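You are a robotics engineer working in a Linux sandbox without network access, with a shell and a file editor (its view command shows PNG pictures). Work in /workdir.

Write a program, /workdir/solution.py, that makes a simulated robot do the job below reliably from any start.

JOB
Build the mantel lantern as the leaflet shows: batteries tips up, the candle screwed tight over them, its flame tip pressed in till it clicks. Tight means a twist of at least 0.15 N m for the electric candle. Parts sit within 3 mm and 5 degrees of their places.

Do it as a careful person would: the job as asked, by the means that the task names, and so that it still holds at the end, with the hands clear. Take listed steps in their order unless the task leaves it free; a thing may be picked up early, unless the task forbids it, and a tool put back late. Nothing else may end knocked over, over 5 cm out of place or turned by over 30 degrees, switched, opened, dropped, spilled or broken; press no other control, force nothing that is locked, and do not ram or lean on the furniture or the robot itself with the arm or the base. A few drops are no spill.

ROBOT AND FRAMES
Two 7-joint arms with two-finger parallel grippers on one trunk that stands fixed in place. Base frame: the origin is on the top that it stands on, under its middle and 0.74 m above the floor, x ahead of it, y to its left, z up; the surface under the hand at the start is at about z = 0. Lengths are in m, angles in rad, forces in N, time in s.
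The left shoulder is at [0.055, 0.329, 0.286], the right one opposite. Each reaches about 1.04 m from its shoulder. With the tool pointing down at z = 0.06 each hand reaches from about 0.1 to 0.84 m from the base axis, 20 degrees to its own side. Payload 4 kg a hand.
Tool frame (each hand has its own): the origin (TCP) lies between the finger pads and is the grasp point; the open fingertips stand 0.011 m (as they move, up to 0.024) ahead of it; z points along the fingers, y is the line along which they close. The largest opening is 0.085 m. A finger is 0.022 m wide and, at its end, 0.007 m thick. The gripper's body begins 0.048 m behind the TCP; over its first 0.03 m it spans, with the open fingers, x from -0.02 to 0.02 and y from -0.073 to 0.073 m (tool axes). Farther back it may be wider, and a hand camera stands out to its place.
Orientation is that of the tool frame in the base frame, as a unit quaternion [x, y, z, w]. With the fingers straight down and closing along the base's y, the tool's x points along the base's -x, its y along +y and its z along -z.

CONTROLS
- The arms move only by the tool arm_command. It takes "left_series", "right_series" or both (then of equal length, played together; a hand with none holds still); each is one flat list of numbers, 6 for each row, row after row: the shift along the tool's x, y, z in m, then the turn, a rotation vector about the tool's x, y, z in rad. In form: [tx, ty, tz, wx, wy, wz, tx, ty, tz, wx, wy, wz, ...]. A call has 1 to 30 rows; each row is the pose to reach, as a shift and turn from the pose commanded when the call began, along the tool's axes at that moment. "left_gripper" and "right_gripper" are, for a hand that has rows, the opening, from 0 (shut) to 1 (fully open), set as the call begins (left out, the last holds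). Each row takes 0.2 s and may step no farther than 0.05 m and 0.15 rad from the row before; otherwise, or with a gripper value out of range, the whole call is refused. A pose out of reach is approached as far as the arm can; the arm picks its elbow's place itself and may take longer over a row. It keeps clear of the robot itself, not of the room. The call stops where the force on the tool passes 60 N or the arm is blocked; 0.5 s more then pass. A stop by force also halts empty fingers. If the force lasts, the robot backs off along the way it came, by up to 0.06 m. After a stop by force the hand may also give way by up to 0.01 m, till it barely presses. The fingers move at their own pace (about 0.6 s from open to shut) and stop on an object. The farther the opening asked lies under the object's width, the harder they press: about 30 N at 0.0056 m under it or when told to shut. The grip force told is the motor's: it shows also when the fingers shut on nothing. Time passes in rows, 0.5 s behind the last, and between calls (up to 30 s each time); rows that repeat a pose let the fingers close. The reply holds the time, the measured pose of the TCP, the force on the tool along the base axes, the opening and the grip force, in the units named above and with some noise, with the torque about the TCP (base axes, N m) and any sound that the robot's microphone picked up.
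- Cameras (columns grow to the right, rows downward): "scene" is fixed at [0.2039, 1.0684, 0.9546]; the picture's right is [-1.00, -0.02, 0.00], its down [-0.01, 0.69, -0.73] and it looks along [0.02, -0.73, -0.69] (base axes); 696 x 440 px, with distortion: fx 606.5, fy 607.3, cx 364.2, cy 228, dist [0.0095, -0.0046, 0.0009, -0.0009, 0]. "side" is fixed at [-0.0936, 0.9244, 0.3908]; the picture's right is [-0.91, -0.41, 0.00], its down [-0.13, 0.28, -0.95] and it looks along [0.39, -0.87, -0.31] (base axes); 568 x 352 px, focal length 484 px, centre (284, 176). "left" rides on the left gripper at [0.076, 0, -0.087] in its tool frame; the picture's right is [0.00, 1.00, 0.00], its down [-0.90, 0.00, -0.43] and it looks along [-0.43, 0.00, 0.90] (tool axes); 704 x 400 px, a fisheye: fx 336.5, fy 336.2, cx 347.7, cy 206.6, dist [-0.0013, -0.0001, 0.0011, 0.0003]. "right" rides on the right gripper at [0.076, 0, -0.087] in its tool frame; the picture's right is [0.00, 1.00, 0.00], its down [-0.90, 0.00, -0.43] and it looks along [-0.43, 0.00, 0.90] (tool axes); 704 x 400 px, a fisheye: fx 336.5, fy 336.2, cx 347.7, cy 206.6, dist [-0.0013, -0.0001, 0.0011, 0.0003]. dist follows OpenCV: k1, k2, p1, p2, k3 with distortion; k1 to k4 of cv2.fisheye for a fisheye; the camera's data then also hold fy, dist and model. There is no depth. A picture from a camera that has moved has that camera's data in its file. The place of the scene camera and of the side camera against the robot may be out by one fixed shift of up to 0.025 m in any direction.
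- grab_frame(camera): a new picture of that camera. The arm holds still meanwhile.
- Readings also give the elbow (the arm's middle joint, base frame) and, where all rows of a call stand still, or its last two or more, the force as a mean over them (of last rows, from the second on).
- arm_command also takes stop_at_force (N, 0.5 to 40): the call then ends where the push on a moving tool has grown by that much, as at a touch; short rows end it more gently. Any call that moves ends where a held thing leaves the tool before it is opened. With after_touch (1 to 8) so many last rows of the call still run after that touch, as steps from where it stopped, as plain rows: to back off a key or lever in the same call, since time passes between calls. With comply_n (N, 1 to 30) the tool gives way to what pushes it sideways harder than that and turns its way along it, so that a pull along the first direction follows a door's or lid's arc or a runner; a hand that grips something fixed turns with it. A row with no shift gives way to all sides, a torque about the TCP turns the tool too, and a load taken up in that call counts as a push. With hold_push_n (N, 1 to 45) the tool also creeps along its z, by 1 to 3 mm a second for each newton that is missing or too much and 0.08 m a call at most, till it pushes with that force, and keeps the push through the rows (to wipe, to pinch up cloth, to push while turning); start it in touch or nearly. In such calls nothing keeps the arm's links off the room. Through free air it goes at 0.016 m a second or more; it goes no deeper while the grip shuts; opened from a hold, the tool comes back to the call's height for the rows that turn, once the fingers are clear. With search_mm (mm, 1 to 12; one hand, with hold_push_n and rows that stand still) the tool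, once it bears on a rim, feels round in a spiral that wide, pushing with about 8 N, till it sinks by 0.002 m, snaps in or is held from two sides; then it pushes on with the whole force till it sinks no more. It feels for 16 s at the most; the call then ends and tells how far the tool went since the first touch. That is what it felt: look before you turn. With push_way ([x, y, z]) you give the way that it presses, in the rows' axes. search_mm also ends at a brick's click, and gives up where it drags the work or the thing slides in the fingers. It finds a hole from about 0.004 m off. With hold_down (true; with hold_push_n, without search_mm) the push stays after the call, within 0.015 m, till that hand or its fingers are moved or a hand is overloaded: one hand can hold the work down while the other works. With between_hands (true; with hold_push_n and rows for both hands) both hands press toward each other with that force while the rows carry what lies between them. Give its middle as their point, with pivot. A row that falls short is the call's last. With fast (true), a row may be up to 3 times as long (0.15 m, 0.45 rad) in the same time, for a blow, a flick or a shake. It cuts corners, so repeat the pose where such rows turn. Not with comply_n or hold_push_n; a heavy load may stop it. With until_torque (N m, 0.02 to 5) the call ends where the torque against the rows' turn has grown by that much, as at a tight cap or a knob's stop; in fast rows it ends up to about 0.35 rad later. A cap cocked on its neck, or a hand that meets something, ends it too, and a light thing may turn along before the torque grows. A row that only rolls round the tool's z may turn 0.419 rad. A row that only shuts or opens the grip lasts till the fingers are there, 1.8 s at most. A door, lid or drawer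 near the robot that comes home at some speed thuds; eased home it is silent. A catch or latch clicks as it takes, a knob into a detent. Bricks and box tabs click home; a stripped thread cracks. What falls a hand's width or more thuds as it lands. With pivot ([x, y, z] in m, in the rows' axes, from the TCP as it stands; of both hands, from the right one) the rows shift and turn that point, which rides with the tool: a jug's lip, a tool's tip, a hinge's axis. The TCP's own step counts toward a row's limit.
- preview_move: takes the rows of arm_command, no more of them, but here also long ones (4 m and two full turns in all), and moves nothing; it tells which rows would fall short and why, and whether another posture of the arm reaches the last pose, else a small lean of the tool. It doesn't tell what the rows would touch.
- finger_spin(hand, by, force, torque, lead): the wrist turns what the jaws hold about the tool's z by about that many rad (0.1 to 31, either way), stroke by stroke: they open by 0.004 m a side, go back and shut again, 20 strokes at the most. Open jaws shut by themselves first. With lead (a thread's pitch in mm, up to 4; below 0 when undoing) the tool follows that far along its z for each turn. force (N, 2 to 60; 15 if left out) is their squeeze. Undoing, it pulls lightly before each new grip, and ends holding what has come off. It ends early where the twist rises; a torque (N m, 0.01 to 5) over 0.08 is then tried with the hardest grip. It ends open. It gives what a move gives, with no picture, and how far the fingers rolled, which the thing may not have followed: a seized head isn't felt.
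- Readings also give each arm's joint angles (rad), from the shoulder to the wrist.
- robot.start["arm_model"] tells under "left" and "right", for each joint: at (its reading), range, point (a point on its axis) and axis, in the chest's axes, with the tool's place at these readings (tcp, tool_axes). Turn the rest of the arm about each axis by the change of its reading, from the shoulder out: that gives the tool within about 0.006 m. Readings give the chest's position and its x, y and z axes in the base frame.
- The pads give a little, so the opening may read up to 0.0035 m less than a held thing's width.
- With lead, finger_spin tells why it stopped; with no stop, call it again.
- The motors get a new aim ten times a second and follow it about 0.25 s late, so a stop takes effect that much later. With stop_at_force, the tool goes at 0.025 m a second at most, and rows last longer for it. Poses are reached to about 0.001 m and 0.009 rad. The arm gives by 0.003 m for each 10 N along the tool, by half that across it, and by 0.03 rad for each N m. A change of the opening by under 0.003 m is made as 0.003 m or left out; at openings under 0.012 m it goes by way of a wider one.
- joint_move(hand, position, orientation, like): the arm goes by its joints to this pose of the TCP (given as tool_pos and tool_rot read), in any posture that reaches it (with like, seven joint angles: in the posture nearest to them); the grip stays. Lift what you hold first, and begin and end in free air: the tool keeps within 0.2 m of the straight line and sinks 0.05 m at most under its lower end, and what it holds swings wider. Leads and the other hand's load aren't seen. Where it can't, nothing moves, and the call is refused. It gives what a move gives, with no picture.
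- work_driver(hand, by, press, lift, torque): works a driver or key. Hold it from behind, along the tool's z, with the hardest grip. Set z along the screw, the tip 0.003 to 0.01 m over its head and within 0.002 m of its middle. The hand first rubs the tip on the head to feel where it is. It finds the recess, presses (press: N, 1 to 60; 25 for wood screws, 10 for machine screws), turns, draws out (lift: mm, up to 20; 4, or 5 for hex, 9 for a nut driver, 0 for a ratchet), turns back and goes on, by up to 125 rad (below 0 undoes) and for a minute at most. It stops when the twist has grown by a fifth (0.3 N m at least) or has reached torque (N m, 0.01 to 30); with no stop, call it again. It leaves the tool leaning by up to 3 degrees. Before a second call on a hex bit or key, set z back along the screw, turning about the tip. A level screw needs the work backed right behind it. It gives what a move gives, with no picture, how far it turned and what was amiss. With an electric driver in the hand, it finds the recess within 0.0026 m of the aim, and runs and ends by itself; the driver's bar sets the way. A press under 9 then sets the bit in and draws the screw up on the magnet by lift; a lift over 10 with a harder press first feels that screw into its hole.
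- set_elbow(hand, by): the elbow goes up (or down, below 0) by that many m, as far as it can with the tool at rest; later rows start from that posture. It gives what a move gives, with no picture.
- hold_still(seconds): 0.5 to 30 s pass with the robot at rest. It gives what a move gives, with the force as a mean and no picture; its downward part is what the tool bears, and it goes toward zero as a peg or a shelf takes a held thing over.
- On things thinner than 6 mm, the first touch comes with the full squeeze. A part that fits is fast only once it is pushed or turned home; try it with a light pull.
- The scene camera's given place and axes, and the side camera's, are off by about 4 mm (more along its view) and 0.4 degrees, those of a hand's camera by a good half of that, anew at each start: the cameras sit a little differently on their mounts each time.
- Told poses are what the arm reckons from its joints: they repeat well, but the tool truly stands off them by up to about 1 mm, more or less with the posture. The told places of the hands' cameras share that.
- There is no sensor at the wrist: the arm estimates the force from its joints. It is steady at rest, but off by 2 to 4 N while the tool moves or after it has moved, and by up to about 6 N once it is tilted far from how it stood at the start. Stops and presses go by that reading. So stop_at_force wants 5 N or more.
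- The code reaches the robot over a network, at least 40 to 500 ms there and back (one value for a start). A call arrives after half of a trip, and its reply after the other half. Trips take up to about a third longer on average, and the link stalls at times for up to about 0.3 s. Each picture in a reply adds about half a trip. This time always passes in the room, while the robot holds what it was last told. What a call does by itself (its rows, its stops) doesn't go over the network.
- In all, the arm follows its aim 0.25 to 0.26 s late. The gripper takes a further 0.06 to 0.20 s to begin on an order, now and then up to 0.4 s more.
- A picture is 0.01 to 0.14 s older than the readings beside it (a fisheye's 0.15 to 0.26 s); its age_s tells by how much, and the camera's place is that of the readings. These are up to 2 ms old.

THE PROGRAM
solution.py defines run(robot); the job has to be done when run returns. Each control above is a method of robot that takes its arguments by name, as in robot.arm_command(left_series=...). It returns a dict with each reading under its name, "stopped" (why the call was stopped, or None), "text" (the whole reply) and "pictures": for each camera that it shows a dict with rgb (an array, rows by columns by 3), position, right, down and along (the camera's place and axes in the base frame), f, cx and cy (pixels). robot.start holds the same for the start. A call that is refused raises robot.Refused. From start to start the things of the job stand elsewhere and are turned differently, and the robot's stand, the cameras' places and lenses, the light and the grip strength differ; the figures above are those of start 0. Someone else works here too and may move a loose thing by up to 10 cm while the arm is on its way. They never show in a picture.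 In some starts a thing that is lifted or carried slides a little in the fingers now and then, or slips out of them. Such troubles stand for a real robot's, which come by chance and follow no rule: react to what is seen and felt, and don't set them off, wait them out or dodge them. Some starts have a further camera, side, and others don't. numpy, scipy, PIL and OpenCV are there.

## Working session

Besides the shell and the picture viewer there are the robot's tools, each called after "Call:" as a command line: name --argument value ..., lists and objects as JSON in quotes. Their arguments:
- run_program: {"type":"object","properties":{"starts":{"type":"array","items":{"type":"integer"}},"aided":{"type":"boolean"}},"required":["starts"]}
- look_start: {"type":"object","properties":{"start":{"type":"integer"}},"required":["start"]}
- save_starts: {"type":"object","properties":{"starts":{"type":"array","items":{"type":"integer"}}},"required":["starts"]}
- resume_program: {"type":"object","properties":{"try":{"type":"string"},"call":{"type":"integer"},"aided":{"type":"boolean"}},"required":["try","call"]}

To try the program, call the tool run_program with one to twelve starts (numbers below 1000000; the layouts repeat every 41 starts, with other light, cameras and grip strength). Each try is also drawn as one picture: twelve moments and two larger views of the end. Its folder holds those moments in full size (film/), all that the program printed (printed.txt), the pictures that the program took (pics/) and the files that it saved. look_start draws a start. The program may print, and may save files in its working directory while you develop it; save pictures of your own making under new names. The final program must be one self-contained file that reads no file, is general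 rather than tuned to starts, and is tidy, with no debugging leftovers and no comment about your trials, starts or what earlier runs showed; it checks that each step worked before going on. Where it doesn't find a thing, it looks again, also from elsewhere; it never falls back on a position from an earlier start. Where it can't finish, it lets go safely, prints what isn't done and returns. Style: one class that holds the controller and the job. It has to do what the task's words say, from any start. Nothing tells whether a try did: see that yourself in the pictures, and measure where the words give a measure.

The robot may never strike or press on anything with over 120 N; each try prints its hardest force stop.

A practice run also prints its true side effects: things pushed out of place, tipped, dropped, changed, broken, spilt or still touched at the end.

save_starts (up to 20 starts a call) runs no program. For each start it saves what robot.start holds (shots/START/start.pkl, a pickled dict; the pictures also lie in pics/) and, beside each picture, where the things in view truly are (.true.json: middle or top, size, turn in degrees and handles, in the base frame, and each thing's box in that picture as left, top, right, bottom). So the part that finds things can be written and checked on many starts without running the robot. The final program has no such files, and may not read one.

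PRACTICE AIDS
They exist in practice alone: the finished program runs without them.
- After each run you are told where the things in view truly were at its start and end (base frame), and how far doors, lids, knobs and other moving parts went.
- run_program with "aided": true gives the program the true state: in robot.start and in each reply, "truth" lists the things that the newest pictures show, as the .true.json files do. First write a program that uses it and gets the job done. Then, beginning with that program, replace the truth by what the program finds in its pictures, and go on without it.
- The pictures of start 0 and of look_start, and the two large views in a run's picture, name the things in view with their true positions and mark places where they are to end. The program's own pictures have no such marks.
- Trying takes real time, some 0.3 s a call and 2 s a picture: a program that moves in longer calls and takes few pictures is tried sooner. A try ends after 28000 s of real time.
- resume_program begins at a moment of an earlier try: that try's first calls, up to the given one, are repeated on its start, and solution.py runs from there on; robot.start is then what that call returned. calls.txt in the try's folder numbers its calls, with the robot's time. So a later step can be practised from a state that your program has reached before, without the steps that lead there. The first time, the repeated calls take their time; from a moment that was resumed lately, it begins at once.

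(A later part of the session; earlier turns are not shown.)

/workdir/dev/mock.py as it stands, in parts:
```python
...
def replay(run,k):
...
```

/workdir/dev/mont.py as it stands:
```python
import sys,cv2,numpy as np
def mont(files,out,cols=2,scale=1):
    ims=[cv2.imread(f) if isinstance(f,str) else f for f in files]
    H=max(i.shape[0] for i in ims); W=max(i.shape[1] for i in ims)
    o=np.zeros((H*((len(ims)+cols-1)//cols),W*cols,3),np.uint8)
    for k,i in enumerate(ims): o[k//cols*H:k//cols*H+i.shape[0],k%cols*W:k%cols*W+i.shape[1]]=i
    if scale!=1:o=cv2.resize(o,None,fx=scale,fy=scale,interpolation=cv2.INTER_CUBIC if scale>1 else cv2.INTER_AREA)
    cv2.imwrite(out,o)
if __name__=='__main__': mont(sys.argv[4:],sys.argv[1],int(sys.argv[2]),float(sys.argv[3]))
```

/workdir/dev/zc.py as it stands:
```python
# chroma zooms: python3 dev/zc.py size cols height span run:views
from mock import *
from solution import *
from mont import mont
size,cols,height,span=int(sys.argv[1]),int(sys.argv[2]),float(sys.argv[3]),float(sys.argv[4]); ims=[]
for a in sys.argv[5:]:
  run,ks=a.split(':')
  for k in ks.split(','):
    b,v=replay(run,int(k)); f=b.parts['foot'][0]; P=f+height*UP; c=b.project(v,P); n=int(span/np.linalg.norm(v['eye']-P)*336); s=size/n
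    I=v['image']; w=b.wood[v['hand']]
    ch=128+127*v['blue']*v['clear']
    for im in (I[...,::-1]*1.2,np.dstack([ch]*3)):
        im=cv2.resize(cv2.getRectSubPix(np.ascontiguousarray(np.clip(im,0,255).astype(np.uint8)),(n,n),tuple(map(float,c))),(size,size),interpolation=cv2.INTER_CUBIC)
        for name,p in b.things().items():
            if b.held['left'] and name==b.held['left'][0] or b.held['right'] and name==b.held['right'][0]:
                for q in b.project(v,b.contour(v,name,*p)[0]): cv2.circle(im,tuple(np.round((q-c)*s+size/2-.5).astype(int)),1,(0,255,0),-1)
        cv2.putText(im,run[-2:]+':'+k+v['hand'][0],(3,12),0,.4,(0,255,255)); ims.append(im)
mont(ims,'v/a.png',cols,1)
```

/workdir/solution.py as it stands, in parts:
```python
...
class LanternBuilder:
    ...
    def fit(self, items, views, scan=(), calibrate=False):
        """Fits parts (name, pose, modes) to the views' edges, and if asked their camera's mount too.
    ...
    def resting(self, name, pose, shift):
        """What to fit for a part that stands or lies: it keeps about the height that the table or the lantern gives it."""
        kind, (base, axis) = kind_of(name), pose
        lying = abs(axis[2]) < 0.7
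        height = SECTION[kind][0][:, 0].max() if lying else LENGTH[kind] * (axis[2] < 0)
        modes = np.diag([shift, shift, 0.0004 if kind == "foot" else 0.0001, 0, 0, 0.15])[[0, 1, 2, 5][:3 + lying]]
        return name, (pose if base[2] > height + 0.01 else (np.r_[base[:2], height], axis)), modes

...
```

Call:
run_program --starts '[41,42,43,44,45,46,47,48,49,50,51,52]'

```text
start 41: the program ran to its end; ended at 726 s after 427 calls; force stops 0; side effects: none; picture: runs/027_start41/film.png
truly, at the start (base frame, m): lantern foot middle [0.232, 0.047, 0.025], turned -64.0 degrees; battery middle [0.185, 0.339, 0.025], turned 109.0 degrees; battery middle [0.339, 0.154, 0.025], turned -171.0 degrees; frosted glass chimney middle [0.187, -0.176, 0.068], turned -12.0 degrees; lantern roof middle [0.287, -0.173, 0.025], turned 106.0 degrees; electric candle middle [0.297, 0.491, 0.023], turned 13.0 degrees; flame tip middle [0.334, 0.399, 0.007], turned 98.0 degrees; leaflet middle [0.486, 0.001, 0.133], turned -88.0 degrees; parts block middle [0.24, 0.235, 0.009], turned -90.0 degrees
truly, at the end (base frame, m): lantern foot middle [0.232, 0.048, 0.025], turned -69.0 degrees; frosted glass chimney middle [0.232, 0.047, 0.088], turned 8.0 degrees; lantern roof middle [0.233, 0.047, 0.171], turned 114.0 degrees; electric candle middle [0.232, 0.048, 0.058], turned -2.0 degrees; flame tip middle [0.232, 0.048, 0.107], turned 78.0 degrees; leaflet middle [0.486, 0.001, 0.133], turned -88.0 degrees; parts block middle [0.24, 0.235, 0.009], turned -90.0 degrees
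Setback: the candle is not where it was
Setback: the candle is not where it was
Setback: the candle is not where it was
The lantern is built.

start 42: the program ran to its end; ended at 644 s after 370 calls; force stops 0; side effects: none; picture: runs/027_start42/film.png
truly, at the start (base frame, m): lantern foot middle [0.429, 0.123, 0.025], turned 5.0 degrees; battery middle [0.67, 0.109, 0.007], turned -4.0 degrees; battery middle [0.826, -0.089, 0.025], turned -136.0 degrees; frosted glass chimney middle [0.347, -0.06, 0.068], turned 142.0 degrees; lantern roof middle [0.191, 0.138, 0.025], turned 22.0 degrees; electric candle middle [0.639, 0.218, 0.023], turned -163.0 degrees; flame tip middle [0.291, 0.14, 0.007], turned 132.0 degrees; leaflet middle [0.473, -0.287, 0.133], turned -180.0 degrees; parts block middle [0.638, 0.052, 0.009], turned 152.0 degrees
truly, at the end (base frame, m): lantern foot middle [0.429, 0.123, 0.025], turned 2.0 degrees; battery middle [0.437, 0.124, 0.045], turned -151.0 degrees; battery middle [0.421, 0.122, 0.045], turned -152.0 degrees; frosted glass chimney middle [0.429, 0.124, 0.088], turned 164.0 degrees; lantern roof middle [0.43, 0.124, 0.171], turned -6.0 degrees; electric candle middle [0.429, 0.123, 0.058], turned -150.0 degrees; flame tip middle [0.429, 0.123, 0.107], turned -69.0 degrees; parts block middle [0.638, 0.052, 0.009], turned 152.0 degrees
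The lantern is built.

start 43: the program ran to its end; ended at 571 s after 352 calls; force stops 0; side effects: none; picture: runs/027_start43/film.png
truly, at the start (base frame, m): lantern foot middle [0.331, -0.157, 0.025], turned 144.0 degrees; battery middle [0.087, -0.018, 0.025], turned 87.0 degrees; battery middle [0.151, -0.292, 0.025], turned -92.0 degrees; frosted glass chimney middle [0.381, -0.431, 0.068], turned 151.0 degrees; lantern roof middle [0.269, -0.332, 0.025], turned 173.0 degrees; electric candle middle [0.293, 0.216, 0.023], turned 122.0 degrees; flame tip middle [0.138, -0.182, 0.007], turned -95.0 degrees; leaflet middle [0.563, -0.208, 0.133], turned -88.0 degrees; parts block middle [0.24, 0.035, 0.009], turned -90.0 degrees
truly, at the end (base frame, m): lantern foot middle [0.331, -0.157, 0.025], turned 142.0 degrees; battery middle [0.338, -0.162, 0.045], turned 46.0 degrees; battery middle [0.325, -0.152, 0.045], turned -171.0 degrees; frosted glass chimney middle [0.331, -0.158, 0.088], turned -155.0 degrees; lantern roof middle [0.331, -0.159, 0.171], turned -172.0 degrees; electric candle middle [0.331, -0.157, 0.058], turned 153.0 degrees; flame tip middle [0.331, -0.157, 0.107], turned 65.0 degrees; parts block middle [0.24, 0.035, 0.009], turned -90.0 degrees; leaflet middle [0.563, -0.208, 0.133], turned -88.0 degrees
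The lantern is built.

start 44: the program ran to its end; ended at 615 s after 369 calls; force stops 0; side effects: none; picture: runs/027_start44/film.png
truly, at the start (base frame, m): lantern foot middle [0.441, 0.017, 0.025], turned -166.0 degrees; battery middle [0.659, -0.103, 0.025], turned 7.0 degrees; battery middle [0.556, -0.091, 0.025], turned 149.0 degrees; frosted glass chimney middle [0.308, 0.24, 0.068], turned 27.0 degrees; lantern roof middle [0.297, -0.021, 0.025], turned 21.0 degrees; electric candle middle [0.848, 0.075, 0.023], turned 160.0 degrees; flame tip middle [0.676, 0.159, 0.007], turned 47.0 degrees; leaflet middle [0.509, -0.264, 0.133], turned 171.0 degrees; parts block middle [0.635, 0.06, 0.009], turned -180.0 degrees
truly, at the end (base frame, m): lantern foot middle [0.441, 0.017, 0.025], turned -170.0 degrees; battery middle [0.432, 0.015, 0.045], turned 57.0 degrees; battery middle [0.449, 0.018, 0.045], turned 146.0 degrees; frosted glass chimney middle [0.441, 0.017, 0.088], turned 67.0 degrees; lantern roof middle [0.441, 0.016, 0.171], turned 42.0 degrees; electric candle middle [0.441, 0.017, 0.058], turned -141.0 degrees; flame tip middle [0.441, 0.017, 0.107], turned -139.0 degrees; leaflet middle [0.509, -0.264, 0.133], turned 171.0 degrees; parts block middle [0.635, 0.06, 0.009], turned -180.0 degrees
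The lantern is built.

start 45: the program ran to its end; ended at 729 s after 372 calls; force stops 0; side effects: none; picture: runs/027_start45/film.png
truly, at the start (base frame, m): lantern foot middle [0.448, -0.013, 0.025], turned -99.0 degrees; battery middle [0.76, -0.063, 0.025], turned 175.0 degrees; battery middle [0.553, -0.031, 0.025], turned -61.0 degrees; frosted glass chimney middle [0.061, 0.168, 0.068], turned 24.0 degrees; lantern roof middle [0.284, 0.025, 0.025], turned -122.0 degrees; electric candle middle [0.574, 0.276, 0.023], turned -103.0 degrees; flame tip middle [0.629, -0.043, 0.007], turned -4.0 degrees; leaflet middle [0.52, -0.277, 0.133], turned 164.0 degrees; parts block middle [0.635, 0.06, 0.009], turned 180.0 degrees
truly, at the end (base frame, m): lantern foot middle [0.448, -0.013, 0.025], turned -101.0 degrees; battery middle [0.45, -0.004, 0.045], turned 97.0 degrees; battery middle [0.446, -0.021, 0.045], turned -63.0 degrees; frosted glass chimney middle [0.449, -0.012, 0.088], turned -28.0 degrees; lantern roof middle [0.449, -0.012, 0.171], turned -146.0 degrees; electric candle middle [0.448, -0.013, 0.058], turned 60.0 degrees; flame tip middle [0.448, -0.013, 0.107], turned 126.0 degrees; parts block middle [0.635, 0.06, 0.009], turned 180.0 degrees; leaflet middle [0.52, -0.277, 0.133], turned 164.0 degrees
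The lantern is built.

start 46: the program ran to its end; ended at 649 s after 409 calls; force stops 0; side effects: none; picture: runs/027_start46/film.png
truly, at the start (base frame, m): lantern foot middle [0.467, -0.119, 0.025], turned -2.0 degrees; battery middle [0.291, 0.015, 0.025], turned -47.0 degrees; battery middle [0.286, -0.157, 0.025], turned -154.0 degrees; frosted glass chimney middle [0.684, 0.023, 0.068], turned -20.0 degrees; lantern roof middle [0.59, -0.242, 0.025], turned 167.0 degrees; electric candle middle [0.082, -0.076, 0.023], turned -104.0 degrees; flame tip middle [0.559, 0.008, 0.007], turned 106.0 degrees; leaflet middle [0.552, 0.247, 0.133], turned -9.0 degrees; parts block middle [0.265, -0.06, 0.009], turned 0.0 degrees
truly, at the end (base frame, m): lantern foot middle [0.467, -0.119, 0.025], turned -7.0 degrees; battery middle [0.459, -0.118, 0.045], turned -136.0 degrees; battery middle [0.476, -0.12, 0.045], turned -139.0 degrees; frosted glass chimney middle [0.467, -0.118, 0.088], turned -37.0 degrees; lantern roof middle [0.468, -0.118, 0.171], turned -177.0 degrees; electric candle middle [0.467, -0.119, 0.058], turned 135.0 degrees; flame tip middle [0.467, -0.119, 0.107], turned -59.0 degrees; parts block middle [0.265, -0.06, 0.009], turned 0.0 degrees; leaflet middle [0.552, 0.247, 0.133], turned -9.0 degrees
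Setback: the chimney slipped out of the fingers
The lantern is built.

start 47: the program ran to its end; ended at 698 s after 356 calls; force stops 0; side effects: none; picture: runs/027_start47/film.png
truly, at the start (base frame, m): lantern foot middle [0.26, -0.038, 0.025], turned 158.0 degrees; battery middle [0.376, 0.269, 0.025], turned -142.0 degrees; battery middle [0.408, 0.124, 0.025], turned -176.0 degrees; frosted glass chimney middle [0.24, -0.235, 0.068], turned -51.0 degrees; lantern roof middle [0.377, -0.242, 0.025], turned 63.0 degrees; electric candle middle [0.316, 0.393, 0.023], turned -153.0 degrees; flame tip middle [0.295, 0.178, 0.007], turned -58.0 degrees; leaflet middle [0.563, 0.008, 0.133], turned -85.0 degrees; parts block middle [0.24, 0.185, 0.009], turned -90.0 degrees
truly, at the end (base frame, m): lantern foot middle [0.259, -0.037, 0.025], turned 152.0 degrees; battery middle [0.252, -0.033, 0.045], turned 162.0 degrees; battery middle [0.267, -0.041, 0.045], turned -134.0 degrees; frosted glass chimney middle [0.259, -0.038, 0.088], turned -38.0 degrees; lantern roof middle [0.259, -0.037, 0.171], turned 100.0 degrees; electric candle middle [0.259, -0.037, 0.058], turned 23.0 degrees; flame tip middle [0.259, -0.037, 0.107], turned 70.0 degrees; leaflet middle [0.563, 0.008, 0.133], turned -85.0 degrees; parts block middle [0.24, 0.185, 0.009], turned -90.0 degrees
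Setback: the battery 1 is not down in its seat
The lantern is built.

start 48: the program ran to its end; ended at 756 s after 391 calls; force stops 0; side effects: none; picture: runs/027_start48/film.png
truly, at the start (base frame, m): lantern foot middle [0.282, -0.135, 0.025], turned 47.0 degrees; battery middle [0.101, -0.145, 0.025], turned -40.0 degrees; battery middle [0.146, 0.099, 0.025], turned -22.0 degrees; frosted glass chimney middle [0.307, -0.435, 0.068], turned 30.0 degrees; lantern roof middle [0.136, -0.217, 0.025], turned -102.0 degrees; electric candle middle [0.14, -0.024, 0.023], turned -137.0 degrees; flame tip middle [0.196, 0.165, 0.007], turned -4.0 degrees; leaflet middle [0.553, -0.268, 0.133], turned -110.0 degrees; parts block middle [0.24, 0.035, 0.009], turned -90.0 degrees
truly, at the end (base frame, m): lantern foot middle [0.282, -0.135, 0.025], turned 46.0 degrees; battery middle [0.288, -0.129, 0.045], turned -17.0 degrees; battery middle [0.276, -0.142, 0.045], turned 37.0 degrees; frosted glass chimney middle [0.282, -0.136, 0.088], turned 90.0 degrees; lantern roof middle [0.282, -0.137, 0.171], turned -86.0 degrees; electric candle middle [0.282, -0.135, 0.058], turned 85.0 degrees; flame tip middle [0.282, -0.135, 0.107], turned 88.0 degrees; parts block middle [0.24, 0.035, 0.009], turned -90.0 degrees; leaflet middle [0.553, -0.268, 0.133], turned -110.0 degrees
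Setback: the views of the foot do not agree
Setback: the views of the foot do not agree
Setback: the views of the foot do not agree
The lantern is built.

start 49: the program ran to its end; ended at 607 s after 360 calls; force stops 0; side effects: none; picture: runs/027_start49/film.png
truly, at the start (base frame, m): lantern foot middle [0.487, -0.077, 0.025], turned -65.0 degrees; battery middle [0.153, 0.08, 0.025], turned 74.0 degrees; battery middle [0.228, 0.018, 0.025], turned 42.0 degrees; frosted glass chimney middle [0.638, 0.055, 0.068], turned 141.0 degrees; lantern roof middle [0.657, -0.169, 0.025], turned 159.0 degrees; electric candle middle [0.14, -0.168, 0.023], turned -167.0 degrees; flame tip middle [0.365, -0.123, 0.007], turned -12.0 degrees; leaflet middle [0.508, 0.274, 0.133], turned 15.0 degrees; parts block middle [0.281, -0.146, 0.009], turned 9.0 degrees
truly, at the end (base frame, m): lantern foot middle [0.486, -0.077, 0.025], turned -70.0 degrees; battery middle [0.49, -0.085, 0.045], turned 18.0 degrees; battery middle [0.484, -0.068, 0.045], turned 10.0 degrees; frosted glass chimney middle [0.486, -0.077, 0.088], turned 125.0 degrees; lantern roof middle [0.487, -0.077, 0.171], turned 176.0 degrees; electric candle middle [0.486, -0.077, 0.058], turned -78.0 degrees; flame tip middle [0.486, -0.077, 0.107], turned -163.0 degrees; parts block middle [0.251, -0.15, 0.009], turned 8.0 degrees; leaflet middle [0.508, 0.274, 0.133], turned 15.0 degrees
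The lantern is built.

start 50: the program ran to its end; ended at 713 s after 400 calls; force stops 0; side effects: none; picture: runs/027_start50/film.png
truly, at the start (base frame, m): lantern foot middle [0.46, -0.084, 0.025], turned 77.0 degrees; battery middle [0.082, 0.072, 0.025], turned -10.0 degrees; battery middle [0.475, 0.01, 0.025], turned 57.0 degrees; frosted glass chimney middle [0.68, 0.021, 0.068], turned 31.0 degrees; lantern roof middle [0.692, -0.08, 0.025], turned -162.0 degrees; electric candle middle [0.307, 0.024, 0.023], turned 40.0 degrees; flame tip middle [0.593, 0.018, 0.007], turned 122.0 degrees; leaflet middle [0.387, 0.245, 0.133], turned 18.0 degrees; parts block middle [0.265, -0.06, 0.009], turned 0.0 degrees
truly, at the end (base frame, m): lantern foot middle [0.461, -0.084, 0.025], turned 73.0 degrees; battery middle [0.458, -0.092, 0.045], turned 11.0 degrees; battery middle [0.463, -0.076, 0.045], turned 46.0 degrees; frosted glass chimney middle [0.461, -0.085, 0.088], turned 6.0 degrees; lantern roof middle [0.461, -0.085, 0.171], turned -150.0 degrees; electric candle middle [0.461, -0.084, 0.058], turned 73.0 degrees; flame tip middle [0.461, -0.084, 0.107], turned -97.0 degrees; leaflet middle [0.387, 0.245, 0.133], turned 18.0 degrees; parts block middle [0.265, -0.06, 0.009], turned 0.0 degrees
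The lantern is built.

start 51: the program ran to its end; ended at 617 s after 364 calls; force stops 0; side effects: none; picture: runs/027_start51/film.png
truly, at the start (base frame, m): lantern foot middle [0.263, -0.065, 0.025], turned -18.0 degrees; battery middle [0.14, 0.055, 0.025], turned -159.0 degrees; battery middle [0.164, 0.162, 0.025], turned 12.0 degrees; frosted glass chimney middle [0.061, -0.131, 0.068], turned 44.0 degrees; lantern roof middle [0.397, -0.314, 0.025], turned -78.0 degrees; electric candle middle [0.363, 0.162, 0.023], turned -21.0 degrees; flame tip middle [0.335, -0.214, 0.007], turned -56.0 degrees; leaflet middle [0.572, -0.12, 0.133], turned -90.0 degrees; parts block middle [0.24, 0.135, 0.009], turned -90.0 degrees
truly, at the end (base frame, m): lantern foot middle [0.263, -0.065, 0.025], turned -20.0 degrees; battery middle [0.272, -0.068, 0.045], turned -174.0 degrees; battery middle [0.255, -0.063, 0.045], turned -18.0 degrees; frosted glass chimney middle [0.263, -0.064, 0.088], turned 73.0 degrees; lantern roof middle [0.263, -0.064, 0.171], turned -26.0 degrees; electric candle middle [0.263, -0.065, 0.058], turned -8.0 degrees; flame tip middle [0.263, -0.065, 0.107], turned -41.0 degrees; parts block middle [0.24, 0.135, 0.009], turned -90.0 degrees; leaflet middle [0.572, -0.12, 0.133], turned -90.0 degrees
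Setback: the candle is not where it was
Setback: the candle slipped out of the fingers
The lantern is built.

start 52: the program ran to its end; ended at 726 s after 376 calls; force stops 0; side effects: none; picture: runs/027_start52/film.png
truly, at the start (base frame, m): lantern foot middle [0.467, -0.022, 0.025], turned 14.0 degrees; battery middle [0.729, -0.06, 0.025], turned -61.0 degrees; battery middle [0.288, -0.079, 0.025], turned 25.0 degrees; frosted glass chimney middle [0.235, 0.139, 0.068], turned 62.0 degrees; lantern roof middle [0.388, 0.109, 0.025], turned -80.0 degrees; electric candle middle [0.847, 0.112, 0.023], turned 136.0 degrees; flame tip middle [0.678, 0.15, 0.007], turned 10.0 degrees; leaflet middle [0.486, -0.278, 0.133], turned 180.0 degrees; parts block middle [0.635, 0.06, 0.009], turned -180.0 degrees
truly, at the end (base frame, m): lantern foot middle [0.467, -0.021, 0.025], turned 12.0 degrees; battery middle [0.458, -0.024, 0.045], turned -13.0 degrees; battery middle [0.476, -0.019, 0.045], turned 43.0 degrees; frosted glass chimney middle [0.468, -0.021, 0.088], turned 30.0 degrees; lantern roof middle [0.468, -0.021, 0.171], turned -84.0 degrees; electric candle middle [0.467, -0.021, 0.058], turned -170.0 degrees; flame tip middle [0.467, -0.021, 0.107], turned -149.0 degrees; leaflet middle [0.486, -0.278, 0.133], turned 180.0 degrees; parts block middle [0.635, 0.06, 0.009], turned -180.0 degrees
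Setback: the flame is not where it was
The lantern is built.
```

```bash
cd /workdir && cp solution.py dev/good_027.py; f() { grep -v "register\|watcher" runs/027_start$1/log.txt | grep -B$3 -A$4 "Setback: the $2" | sed -e 's/stopped in row.*got/F/' | cut -c1-170; echo ----; }; f 47 battery 7 8; f 48 views 3 0; f 41 candle 6 3
```

```text
[174] measure battery 1 [-0.0003  0.0003  0.0014] [-0.0199  0.0007 -0.9998] 0.7023 0.6993 0.6996 [ 0.2593 -0.0381  0.0002] 0.6636
[183] lower battery 1 0.0425 [ 0.2511 -0.0352  0.0419] None [ 0.7 -0.2 -0.6]
[186] lower battery 1 0.017 [ 0.2513 -0.035   0.0192] None [-1.3 -0.1  2.9]
[190] view 23 right
[192] view 24 left
[192] blue height 0.045
[192] inspect battery 1 [0.0007 0.0002 0.0224] [-0.0011 -0.0026  1.    ] 0.4051 0.6291
[192] Setback: the battery 1 is not down in its seat
[206] view 25 left
[208] view 26 right
[208] blue height 0.02
[208] inspect battery 1 [ 0.0007  0.0001 -0.0001] [0.0059 0.0041 1.    ] 0.6716 0.6549
[208] plan battery 2 2.0206 left [ 0.  0. -1.] [ 0.309  -0.9511  0.    ]
[219] view 27 left
[219] refit battery 2 [ 0.4077  0.1234 -0.      0.      0.      1.    ] 0.5943 0.7631
[225] view 28 left
----
[81] view 10 left
[84] view 11 left
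[84] calibrated left [ 0.0021  0.0003  0.0003 -0.0024  0.0031  0.0008] [ 0.2805 -0.1341 -0.      0.      0.      1.    ] [0.6895 0.6922 0.505  0.3877 0.4077]
[84] Setback: the views of the foot do not agree
--
[112] view 15 left
[116] view 16 left
[116] calibrated left [ 0.0001 -0.0004 -0.0001 -0.0012  0.0022  0.0008] [ 0.2785 -0.1326  0.      0.      0.      1.    ] [0.6941 0.6837 0.3905 0.3272 0.3519]
[116] Setback: the views of the foot do not agree
--
[138] view 20 left
[142] view 21 left
[142] calibrated left [ 0.0008 -0.0002 -0.0001 -0.0045  0.0025  0.0012] [ 0.2846 -0.1323  0.      0.      0.      1.    ] [0.7227 0.7173 0.3618 0.35   0.3972]
[142] Setback: the views of the foot do not agree
----
[230] blue height 0.021
[230] inspect battery 2 [ 0.0003  0.0005 -0.0009] [-0.0018  0.0013  1.    ] 0.6851 0.6834
[230] plan candle 1.2345 left [ 0.7071  0.     -0.7071] [ 0. -0. -1.]
[247] view 36 left
[247] refit candle [0.2598 0.4837 0.0228 0.9757 0.2189 0.    ] 0.547 0.7906
[247] refit candle [ 0.3334  0.5003  0.0228 -0.9756 -0.2196  0.    ] 0.6697 0.8445
[247] Setback: the candle is not where it was
[247] plan candle 3.8815 left [ 0.9962  0.     -0.0872] [ 0.0679 -0.3015 -0.9511]
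[258] gone candle
[258] view 37 left
[258] refit candle [ 0.3367  0.4944  0.0229 -0.9949 -0.1008  0.    ] 0.1723 0.5138
[258] refit candle [ 0.2574  0.573   0.0228  0.5756 -0.8177  0.    ] 0.7858 0.773
[258] Setback: the candle is not where it was
[258] plan candle 1.579 left [ 0.7071  0.     -0.7071] [-0.1279 -0.09   -0.9877]
[270] view 38 left
[270] refit candle [ 0.2596  0.5729  0.0228  0.5742 -0.8187  0.    ] 0.579 0.568
[270] refit candle [ 0.3028  0.5113  0.0228 -0.5743  0.8187  0.    ] 0.6872 0.6227
[270] Setback: the candle is not where it was
[270] plan candle inf left [0.9659 0.     0.2588] [ 0.  0. -1.]
[270] plan candle inf left [0.9659 0.     0.2588] [ 0.  0. -1.]
[270] plan candle 4.8114 left [0.866 0.    0.5  ] [-0.1281 -0.0898 -0.9877]
----
```

```bash
cd /workdir && python3 dev/zc.py 250 4 0.06 0.1 027_start47:23,24 2>/tmp/err; tail -n 2 /tmp/err; cat > dev/t17.py <<'E'
from mock import *
from solution import *
for ks in ([7,8,9,10,11],[12,13,14,15,16],[17,18,19,20,21],[22,23,24,25,26]):
    V=[]
    for k in ks: b,v=replay('027_start48',k); V.append(v)
    print(b.parts['foot'][0],b.mount['left'])
    for v in V:
        p,s=b.fit([b.resting('foot',b.parts['foot'],.005)],[v],['foot'])[0]; print('  ',p[0],round(s,2),v['tool'][1][:,0].round(2))
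E
python3 dev/t17.py 2>/tmp/err; grep calibrated runs/027_start48/log.txt | cut -c1-170
```

```text
[ 0.2776 -0.1324 -0.0001] [0. 0. 0. 0. 0. 0.]
   [ 0.2776 -0.1324 -0.0001] 0.68 [ 0.17  0.99 -0.  ]
   [ 0.2779 -0.1326  0.    ] 0.69 [ 0.18  0.98 -0.  ]
   [ 0.284  -0.1303 -0.0002] 0.7 [ 0.98 -0.17  0.  ]
   [ 0.2867 -0.1367  0.    ] 0.7 [-0.17 -0.99  0.  ]
   [ 0.287 -0.137 -0.   ] 0.68 [-0.17 -0.99  0.  ]
[ 0.2776 -0.1324 -0.0001] [0. 0. 0. 0. 0. 0.]
   [ 0.2776 -0.1324 -0.0001] 0.69 [0.17 0.98 0.  ]
   [ 0.278  -0.1326  0.0001] 0.68 [ 0.17  0.98 -0.  ]
   [ 0.2841 -0.1305 -0.0002] 0.69 [ 0.98 -0.17  0.  ]
   [ 0.2865 -0.1367  0.    ] 0.67 [-0.18 -0.98  0.  ]
   [ 0.287 -0.137 -0.   ] 0.69 [-0.18 -0.98 -0.  ]
[ 0.2867 -0.1318 -0.0002] [0. 0. 0. 0. 0. 0.]
   [ 0.2867 -0.1317 -0.0002] 0.72 [ 0.76 -0.64 -0.  ]
   [ 0.286  -0.1318 -0.0002] 0.72 [ 0.76 -0.64  0.  ]
   [ 0.2846 -0.1385  0.    ] 0.65 [-0.64 -0.77 -0.  ]
   [ 0.2783 -0.1373  0.0001] 0.66 [-0.77  0.64  0.  ]
   [ 0.2779 -0.1374  0.0002] 0.68 [-0.77  0.64  0.  ]
[ 0.2868 -0.1318 -0.0002] [0. 0. 0. 0. 0. 0.]
   [ 0.2867 -0.1318 -0.0002] 0.7 [ 0.76 -0.64  0.  ]
   [ 0.2857 -0.1319 -0.0002] 0.7 [ 0.77 -0.64  0.  ]
   [ 0.2849 -0.1382  0.0002] 0.65 [-0.64 -0.77 -0.  ]
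   [ 0.2785 -0.1373  0.    ] 0.67 [-0.76  0.64 -0.01]
   [ 0.2781 -0.1374 -0.    ] 0.69 [-0.77  0.64  0.  ]
[84] calibrated left [ 0.0021  0.0003  0.0003 -0.0024  0.0031  0.0008] [ 0.2805 -0.1341 -0.      0.      0.      1.    ] [0.6895 0.6922 0.505  0.3877 0.4077]
[116] calibrated left [ 0.0001 -0.0004 -0.0001 -0.0012  0.0022  0.0008] [ 0.2785 -0.1326  0.      0.      0.      1.    ] [0.6941 0.6837 0.3905 0.3272 0.3519]
[142] calibrated left [ 0.0008 -0.0002 -0.0001 -0.0045  0.0025  0.0012] [ 0.2846 -0.1323  0.      0.      0.      1.    ] [0.7227 0.7173 0.3618 0.35   0.3972]
[173] calibrated left [ 0.0036  0.0001  0.0003 -0.0041  0.004   0.0007] [ 0.2823 -0.1346  0.      0.      0.      1.    ] [0.7016 0.7087 0.6623 0.6622 0.6942]
[208] calibrated right [ 0.0008 -0.0014 -0.0039 -0.0022  0.0041  0.0014] [ 0.2816 -0.1343 -0.0001  0.      0.      1.    ] [0.7195 0.7041 0.7212 0.7003 0.7196]
```

View /workdir/v/a.png

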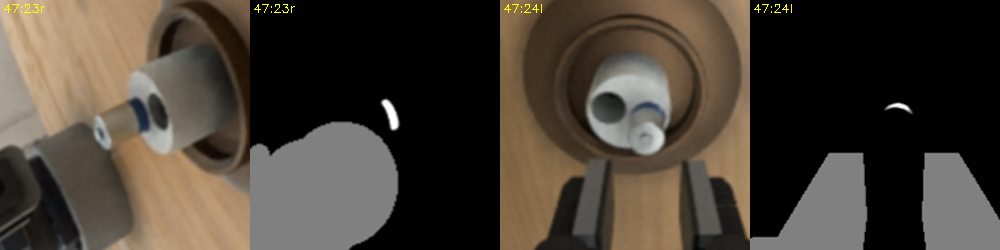

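```bash
cd /workdir; cat src/50*.py
```

```text
    # ------------------------------------------------------------------ looking round

    def look_round(self, hand, place):
        """Three views from above a place, each to another side."""
        outward = math.atan2(*(place - self.arms[hand]["point"][1])[1::-1])
        sides = level(outward + np.array([[-2.1, 0, 2.1], [2.1, 0, -2.1]]))
        places, axes = self.go_to_best(hand, np.tile(place, (2, 3, 1)), hand_axes(UP, sides, np.zeros((2, 3))))
        views = []
        for turn in axes:
            self.move(hand, place, turn, opening=0)
            views.append(self.look(hand))
        return views

    def survey(self):
        """The first look at the whole table: the room, then the parts."""
        views = [self.read_picture(hand, self.state["pictures"][hand]) for hand in HANDS if hand in self.state["pictures"]]
        stations = {hand: np.array([0.4, 0.2 * sign, 0.37]) for hand, sign in zip(HANDS, (1, -1))}
        for hand in HANDS:
            self.move(hand, np.r_[self.pose(hand)[0][:2], 0.37])
        for hand in sorted(HANDS, key=lambda hand: np.linalg.norm(self.pose(hand)[0] - stations[other_than(hand)])):
            views += self.look_round(hand, stations[hand])
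        self.room = {"behind": self.convex([level(0.0)], [-0.24])}       # the arms stay out of what was not looked at
        back = self.find_leaflet(views)
        for view in views * ("leaflet" in self.room):
            self.cover_leaflet(view)
        self.find_boards(views, back)
        self.missing = dict.fromkeys(["foot"] + STEPS)
        self.find_all(views)

    def find_all(self, views):
        """Enters the block and the loose parts that these views of the table show."""
        self.find_block(views, TABLE_MIDDLE, TABLE_SPAN)
        for name in ["foot"] + STEPS[::-1]:
            if name in self.missing and name not in self.in_hands():
                self.enter(name, self.locate(name, views, TABLE_MIDDLE, TABLE_SPAN, 0.004))

    def notice_gone(self, view):
        """A loose part is missing if a view shows the bare table right through its place."""
        for name, (base, axis) in list(self.parts.items()):
            points = base + np.array([[0.3], [0.6], [0.9]]) * LENGTH[kind_of(name)] * axis
            index, shown = self.pixels(view, points, "plain")
            near = np.linalg.norm(view["eye"] - base) < 0.3 + 6 * GRIP.get(kind_of(name), [0.04])[0]
            loose = name not in self.seated and (name != "foot" or not self.seated)
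            if loose and near and shown.all() and view["colours"][index][:, WOOD].min() > 0.7:
                around = [self.pixels(view, points + 0.006 * way)[0] for way in (*view["axes"].T[:2], *-view["axes"].T[:2])]
                if min(view["colours"][index][:, FREE].min() for index in around) > 0.7:
                    self.note("gone", name)
                    self.missing[name] = base

    def enter(self, name, pose):
        """Notes a part's pose, or that it is missing; what is built in goes with the foot."""
        if pose is None:
            self.missing.setdefault(name, self.parts.get(name, [None])[0])
            return
        if name == "foot":
            shift = (pose[0] - self.parts.get(name, pose)[0]) * [1, 1, 0]
            for other in self.seated:
                self.parts[other] = self.parts[other][0] + shift, self.parts[other][1]
            if np.linalg.norm(shift) > 0.007:
                self.bores_known = False
        self.missing.pop(name, None)
        self.parts[name] = pose

    def search(self, name):
        """Looks for a part from more and more places till it is found; one lost over the lantern may be in its seat."""
        stations = [(0.4, 0.2), (0.4, -0.2), (0.6, 0.1), (0.6, -0.15), (0.28, 0.05), (0.3, -0.05), (0.42, 0.4), (0.42, -0.4)]
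        last, views = self.missing[name], []
        if last is not None:
            stations.insert(0, np.clip(last[:2] + 0.13 * unit(TABLE_MIDDLE - last[:2]), (0.3, -0.35), (0.6, 0.35)))
        for x, y in stations:
            hand = HANDS[int(y < 0)]
            try:
                place = np.array([x, y, 0.35]) + self.random.normal(0, 0.01, 3)
                views = views[-6:] + self.look_round(other_than(hand) if self.held[hand] else hand, place)
            except Setback:
                continue
            self.find_all(views)
            if name in self.missing and name != "foot" and self.on_lantern(last):
                last, self.parts[name] = None, (self.seat_of(name), UP)
                with contextlib.suppress(Setback):
                    self.recheck(name)
            if name not in self.missing:
                return
        raise Setback(f"the {name} is nowhere to be seen")

    def confirm(self, name, views):
        """A part's exact pose in close views; a part that has gone from its place is a setback."""
        before = self.parts[name]
        fitted = self.refit(name, before, views, 0.004)
        middle = middle_of(name, before)
        pose = fitted[0] if fitted else self.locate(name, views, middle, 0.13, 0.002, 0.35)
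        self.enter(name, pose)
        if pose is None or np.linalg.norm(middle_of(name, pose) - middle) > 0.012 or pose[1] @ before[1] < 0.96:
            raise Setback(f"the {name} is not where it was")
        return pose

    def find_bores(self, views):
        """Finds the angle from the holder's middle to the first battery's bore, by the two dark discs."""
        angles, spokes = np.radians(np.arange(-5, 185, 0.5)), level(np.arange(24) * math.pi / 12)
        base, score = self.parts["foot"][0] + BORE_TOP * UP, np.zeros(len(angles))
        for view, sign in itertools.product(views, (-1, 1)):
            middles = base + sign * BORE_OFFSET * level(angles)[:, None]
            inner, outer = (self.sample(view["light"], self.project(view, middles + (BORE_RADIUS + k) * spokes))
                            for k in (-0.001, 0.001))
            score += np.clip(outer - inner, -0.2, 0.8).sum(1)
        self.bore_angle, self.bores_known = angles[np.convolve(score, np.hanning(9), "same").argmax()], True
        if "battery 1" in self.seated:
            first, second = (self.fit([self.resting("battery 1", (self.seat_of(name), UP), 0.0005)], views)[0][1]
                             for name in STEPS[:2])
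            self.note("which bore", first, second)
            self.bore_angle += math.pi * (second > first)
            self.parts["battery 1"] = self.seat_of("battery 1"), UP

    def calibrate(self, hand):
        """Finds how the hand's camera sits, from views of the foot with the hand rolled to several sides."""
        leans, angles = (a.ravel() for a in np.meshgrid([0, 0.35, 0.7], np.radians(np.arange(0, 360, 20))))
        stops = ((0.24, 0), (0.11, 0), (0.11, 1), (0.11, 2), (0.24, 2))
        first = hand_axes(UP, level(angles), leans)
        places = np.stack([self.parts["foot"][0] + 0.02 * UP - far * first[:, :, 2] for far, _ in stops], 1)
        axes = np.stack([first @ turned(roll * math.pi / 2 * UP) for _, roll in stops], 1)
        self.move(hand, opening=0.06)
        views = []
        for place, turn in zip(*self.go_to_best(hand, places, axes, 2 * leans)):
            self.reach(hand, place, turn, within=0.01)
            views.append(self.look(hand))
            if len(views) == 1:
                self.confirm("foot", views)
        pose = self.fit([self.resting("foot", self.parts["foot"], 0.005)], views, ["foot"], calibrate=True)[0][0]
        strengths = [self.strength(view, *(a[None] for a in self.contour(view, "foot", *pose))).mean() for view in views]
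        self.note("calibrated", hand, self.mount[hand], pose, np.array(strengths))
        if min(strengths) < 0.45:
            self.mount[hand] = np.zeros(6)
            raise Setback("the views of the foot do not agree")
        self.calibrated.add(hand)
        self.enter("foot", pose)
        self.find_bores(views)
        self.note("bores", math.degrees(self.bore_angle))

    def in_fingers(self, hand, shift, turn, slide=0.0, aside=0.0004):
        """What to fit for a held part: it may have slid along the pads and turned between them, but hardly across them."""
        (name, base, axis), (place, axes) = self.held[hand], self.pose(hand)
        pose = place + axes @ (base * [1, 0, 1]) + slide, axes @ unit(axis * [1, 0, 1])
        lever, tipping = middle_of(name, pose) - place - 0.015 * axes[:, 2], np.cross(axes[:, 1], pose[1])
        return name, pose, np.array([np.r_[shift * axes[:, 0], 0, 0, 0], np.r_[shift * axes[:, 2], 0, 0, 0],
                                     turn * np.r_[np.cross(axes[:, 1], lever), axes[:, 1]], np.r_[aside * axes[:, 1], 0, 0, 0],
                                     (0.02 if name == "flame" else 0.003) * np.r_[np.cross(tipping, lever), tipping]])

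    def look_jointly(self, hand, name, twice=False):
        """A part of the lantern through the other hand's camera, if asked from two sides, and through this one's.

        The other hand's views are shifted to agree on that part's place."""
        other = other_than(hand)
        views = [self.look(other)]
        if twice and self.post_watcher(hand, np.array([self.joints(hand)] * 2), self.pose(hand)[0][2], anew=True):
            views.append(self.look(other))
        views.append(self.look(hand))
        places = []
        for view in views:
            pose, strength = self.fit([self.resting(name, self.parts[name], 0.003)], [view], [name])[0]
            shown = strength > 0.52 and len(self.contour(view, name, *pose)[0]) > 35
            places.append(pose[0] if shown else np.full(3, np.nan))
            self.note("register", name, view["hand"], pose[0] - self.parts[name][0], strength, len(self.contour(view, name, *pose)[0]))
        if any(np.linalg.norm(place - places[-1]) < 0.008 for place in places[:-1]):
            self.enter(name, (places[-1], UP))
        else:
            self.confirm("foot", views)
        for view, place in zip(views[:-1], places):
            if np.linalg.norm(self.parts[name][0] - place) < 0.008:
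                view["eye"] += self.parts[name][0] - place
        return views

    def measure(self, hand, twice):
        """Fits the held part and what it goes onto in the same views; gives the place of its seat.

        Where the other hand has looked from two sides, its views alone decide, also across the pads."""
        name = self.held[hand][0]
        below, blue = BELOW[kind_of(name)], kind_of(name) == "battery"
        views, (place, axes) = self.look_jointly(hand, below, twice), self.pose(hand)
        watched, aside = views[:-1], 0.0004
        if len(watched) > 1:
            views, aside = watched, 0.002
        target, before = self.resting(below, self.parts[below], 0.001), self.things()[name]
        fits = [self.fit([target, self.in_fingers(hand, 0.001, 0.02, 0, aside)], views),
                self.fit([target, self.in_fingers(hand, 0.005, 0.1, 0, aside)], views, [name])]
        if blue or max(fit[1][1] for fit in fits) < 0.58:
            _, pose, modes = self.in_fingers(hand, 0.007 if blue else 0.012, 0)
            amounts = self.scan_blue(name, pose, watched, modes[:2]) if blue else self.scan(name, pose, views, modes[:2], 2000)
            fits.append(self.fit([target, self.in_fingers(hand, 0.0025, 0.09, amounts @ modes[:2, :3], aside)], views, [name]))
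        merits = np.array([fit[1][1] - 0.025 * k for k, fit in enumerate(fits)])
        if blue:
            merits += 0.3 * self.blue_cover(watched, *np.swapaxes([fit[1][0] for fit in fits], 0, 1))
        (under, _), ((base, axis), _) = fits[merits.argmax()]
        self.note("measure", name, (base - before[0]) @ axes, axis @ axes, *(fit[1][1] for fit in fits), under[0], fits[0][0][1])
        if name == "candle" and self.candle_reversed(views, base, axis):
            base, axis = end_for_end(name, (base, axis))
        self.held[hand] = name, (base - place) @ axes, axis @ axes
        self.enter(below, under)
        if np.linalg.norm(base - before[0]) > 0.008 or axis @ before[1] < 0.99:
            raise Setback(f"the {name} does not sit in the fingers as it did")
        return self.seat_of(name)

    def inspect(self, hand, name, least=0.4):
        """Measures a part that should stand upright in its seat, with edges at least this strong; gives its height."""
        def stands(pose):
            return np.linalg.norm((middle_of(name, pose) - self.seat_of(name))[:2]) < 0.0035 and pose[1][2] > 0.995

        below = BELOW[kind_of(name)]
        views = self.look_jointly(hand, below)
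        assumed = np.r_[self.seat_of(name)[:2], self.parts[name][0][2]], UP
        if kind_of(name) == "battery":                        # its blue tells how far it stands out of the bore
            bases = self.seat_of(name) + np.arange(0, 0.028, 0.001)[:, None] * UP
            covers = np.array([self.blue_cover([view], bases, 0 * bases + UP) for view in views])
            assumed = bases[(covers - 12 * bases[:, 2]).argmax(1).max()], UP
            self.note("blue height", assumed[0][2])
        target, modes = self.resting(below, self.parts[below], 0.001), np.diag([0.001, 0.001, 0.002, 0.01, 0.01, 0])[:5]
        near = self.fit([target, (name, assumed, modes)], views)
        far = self.fit([target, (name, assumed, 3 * modes)], views, [name])
        credible = stands(far[1][0]) or near[1][1] < 0.56 and kind_of(name) != "battery"       # not the battery beside it
        (under, _), (pose, strength) = far if credible and far[1][1] > near[1][1] + 0.03 else near
        self.enter(below, under)
        self.note("inspect", name, pose[0] - self.seat_of(name), pose[1], near[1][1], far[1][1])
        self.enter(name, pose if strength > least else None)
        if strength <= least or not stands(pose):
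            self.seated = [other for other in self.seated if other != name]
            raise Setback(f"the {name} does not stand in its seat")
        self.parts[name] = np.r_[middle_of(name, pose)[:2], assumed[0][2]], UP
        return pose[0][2]
```

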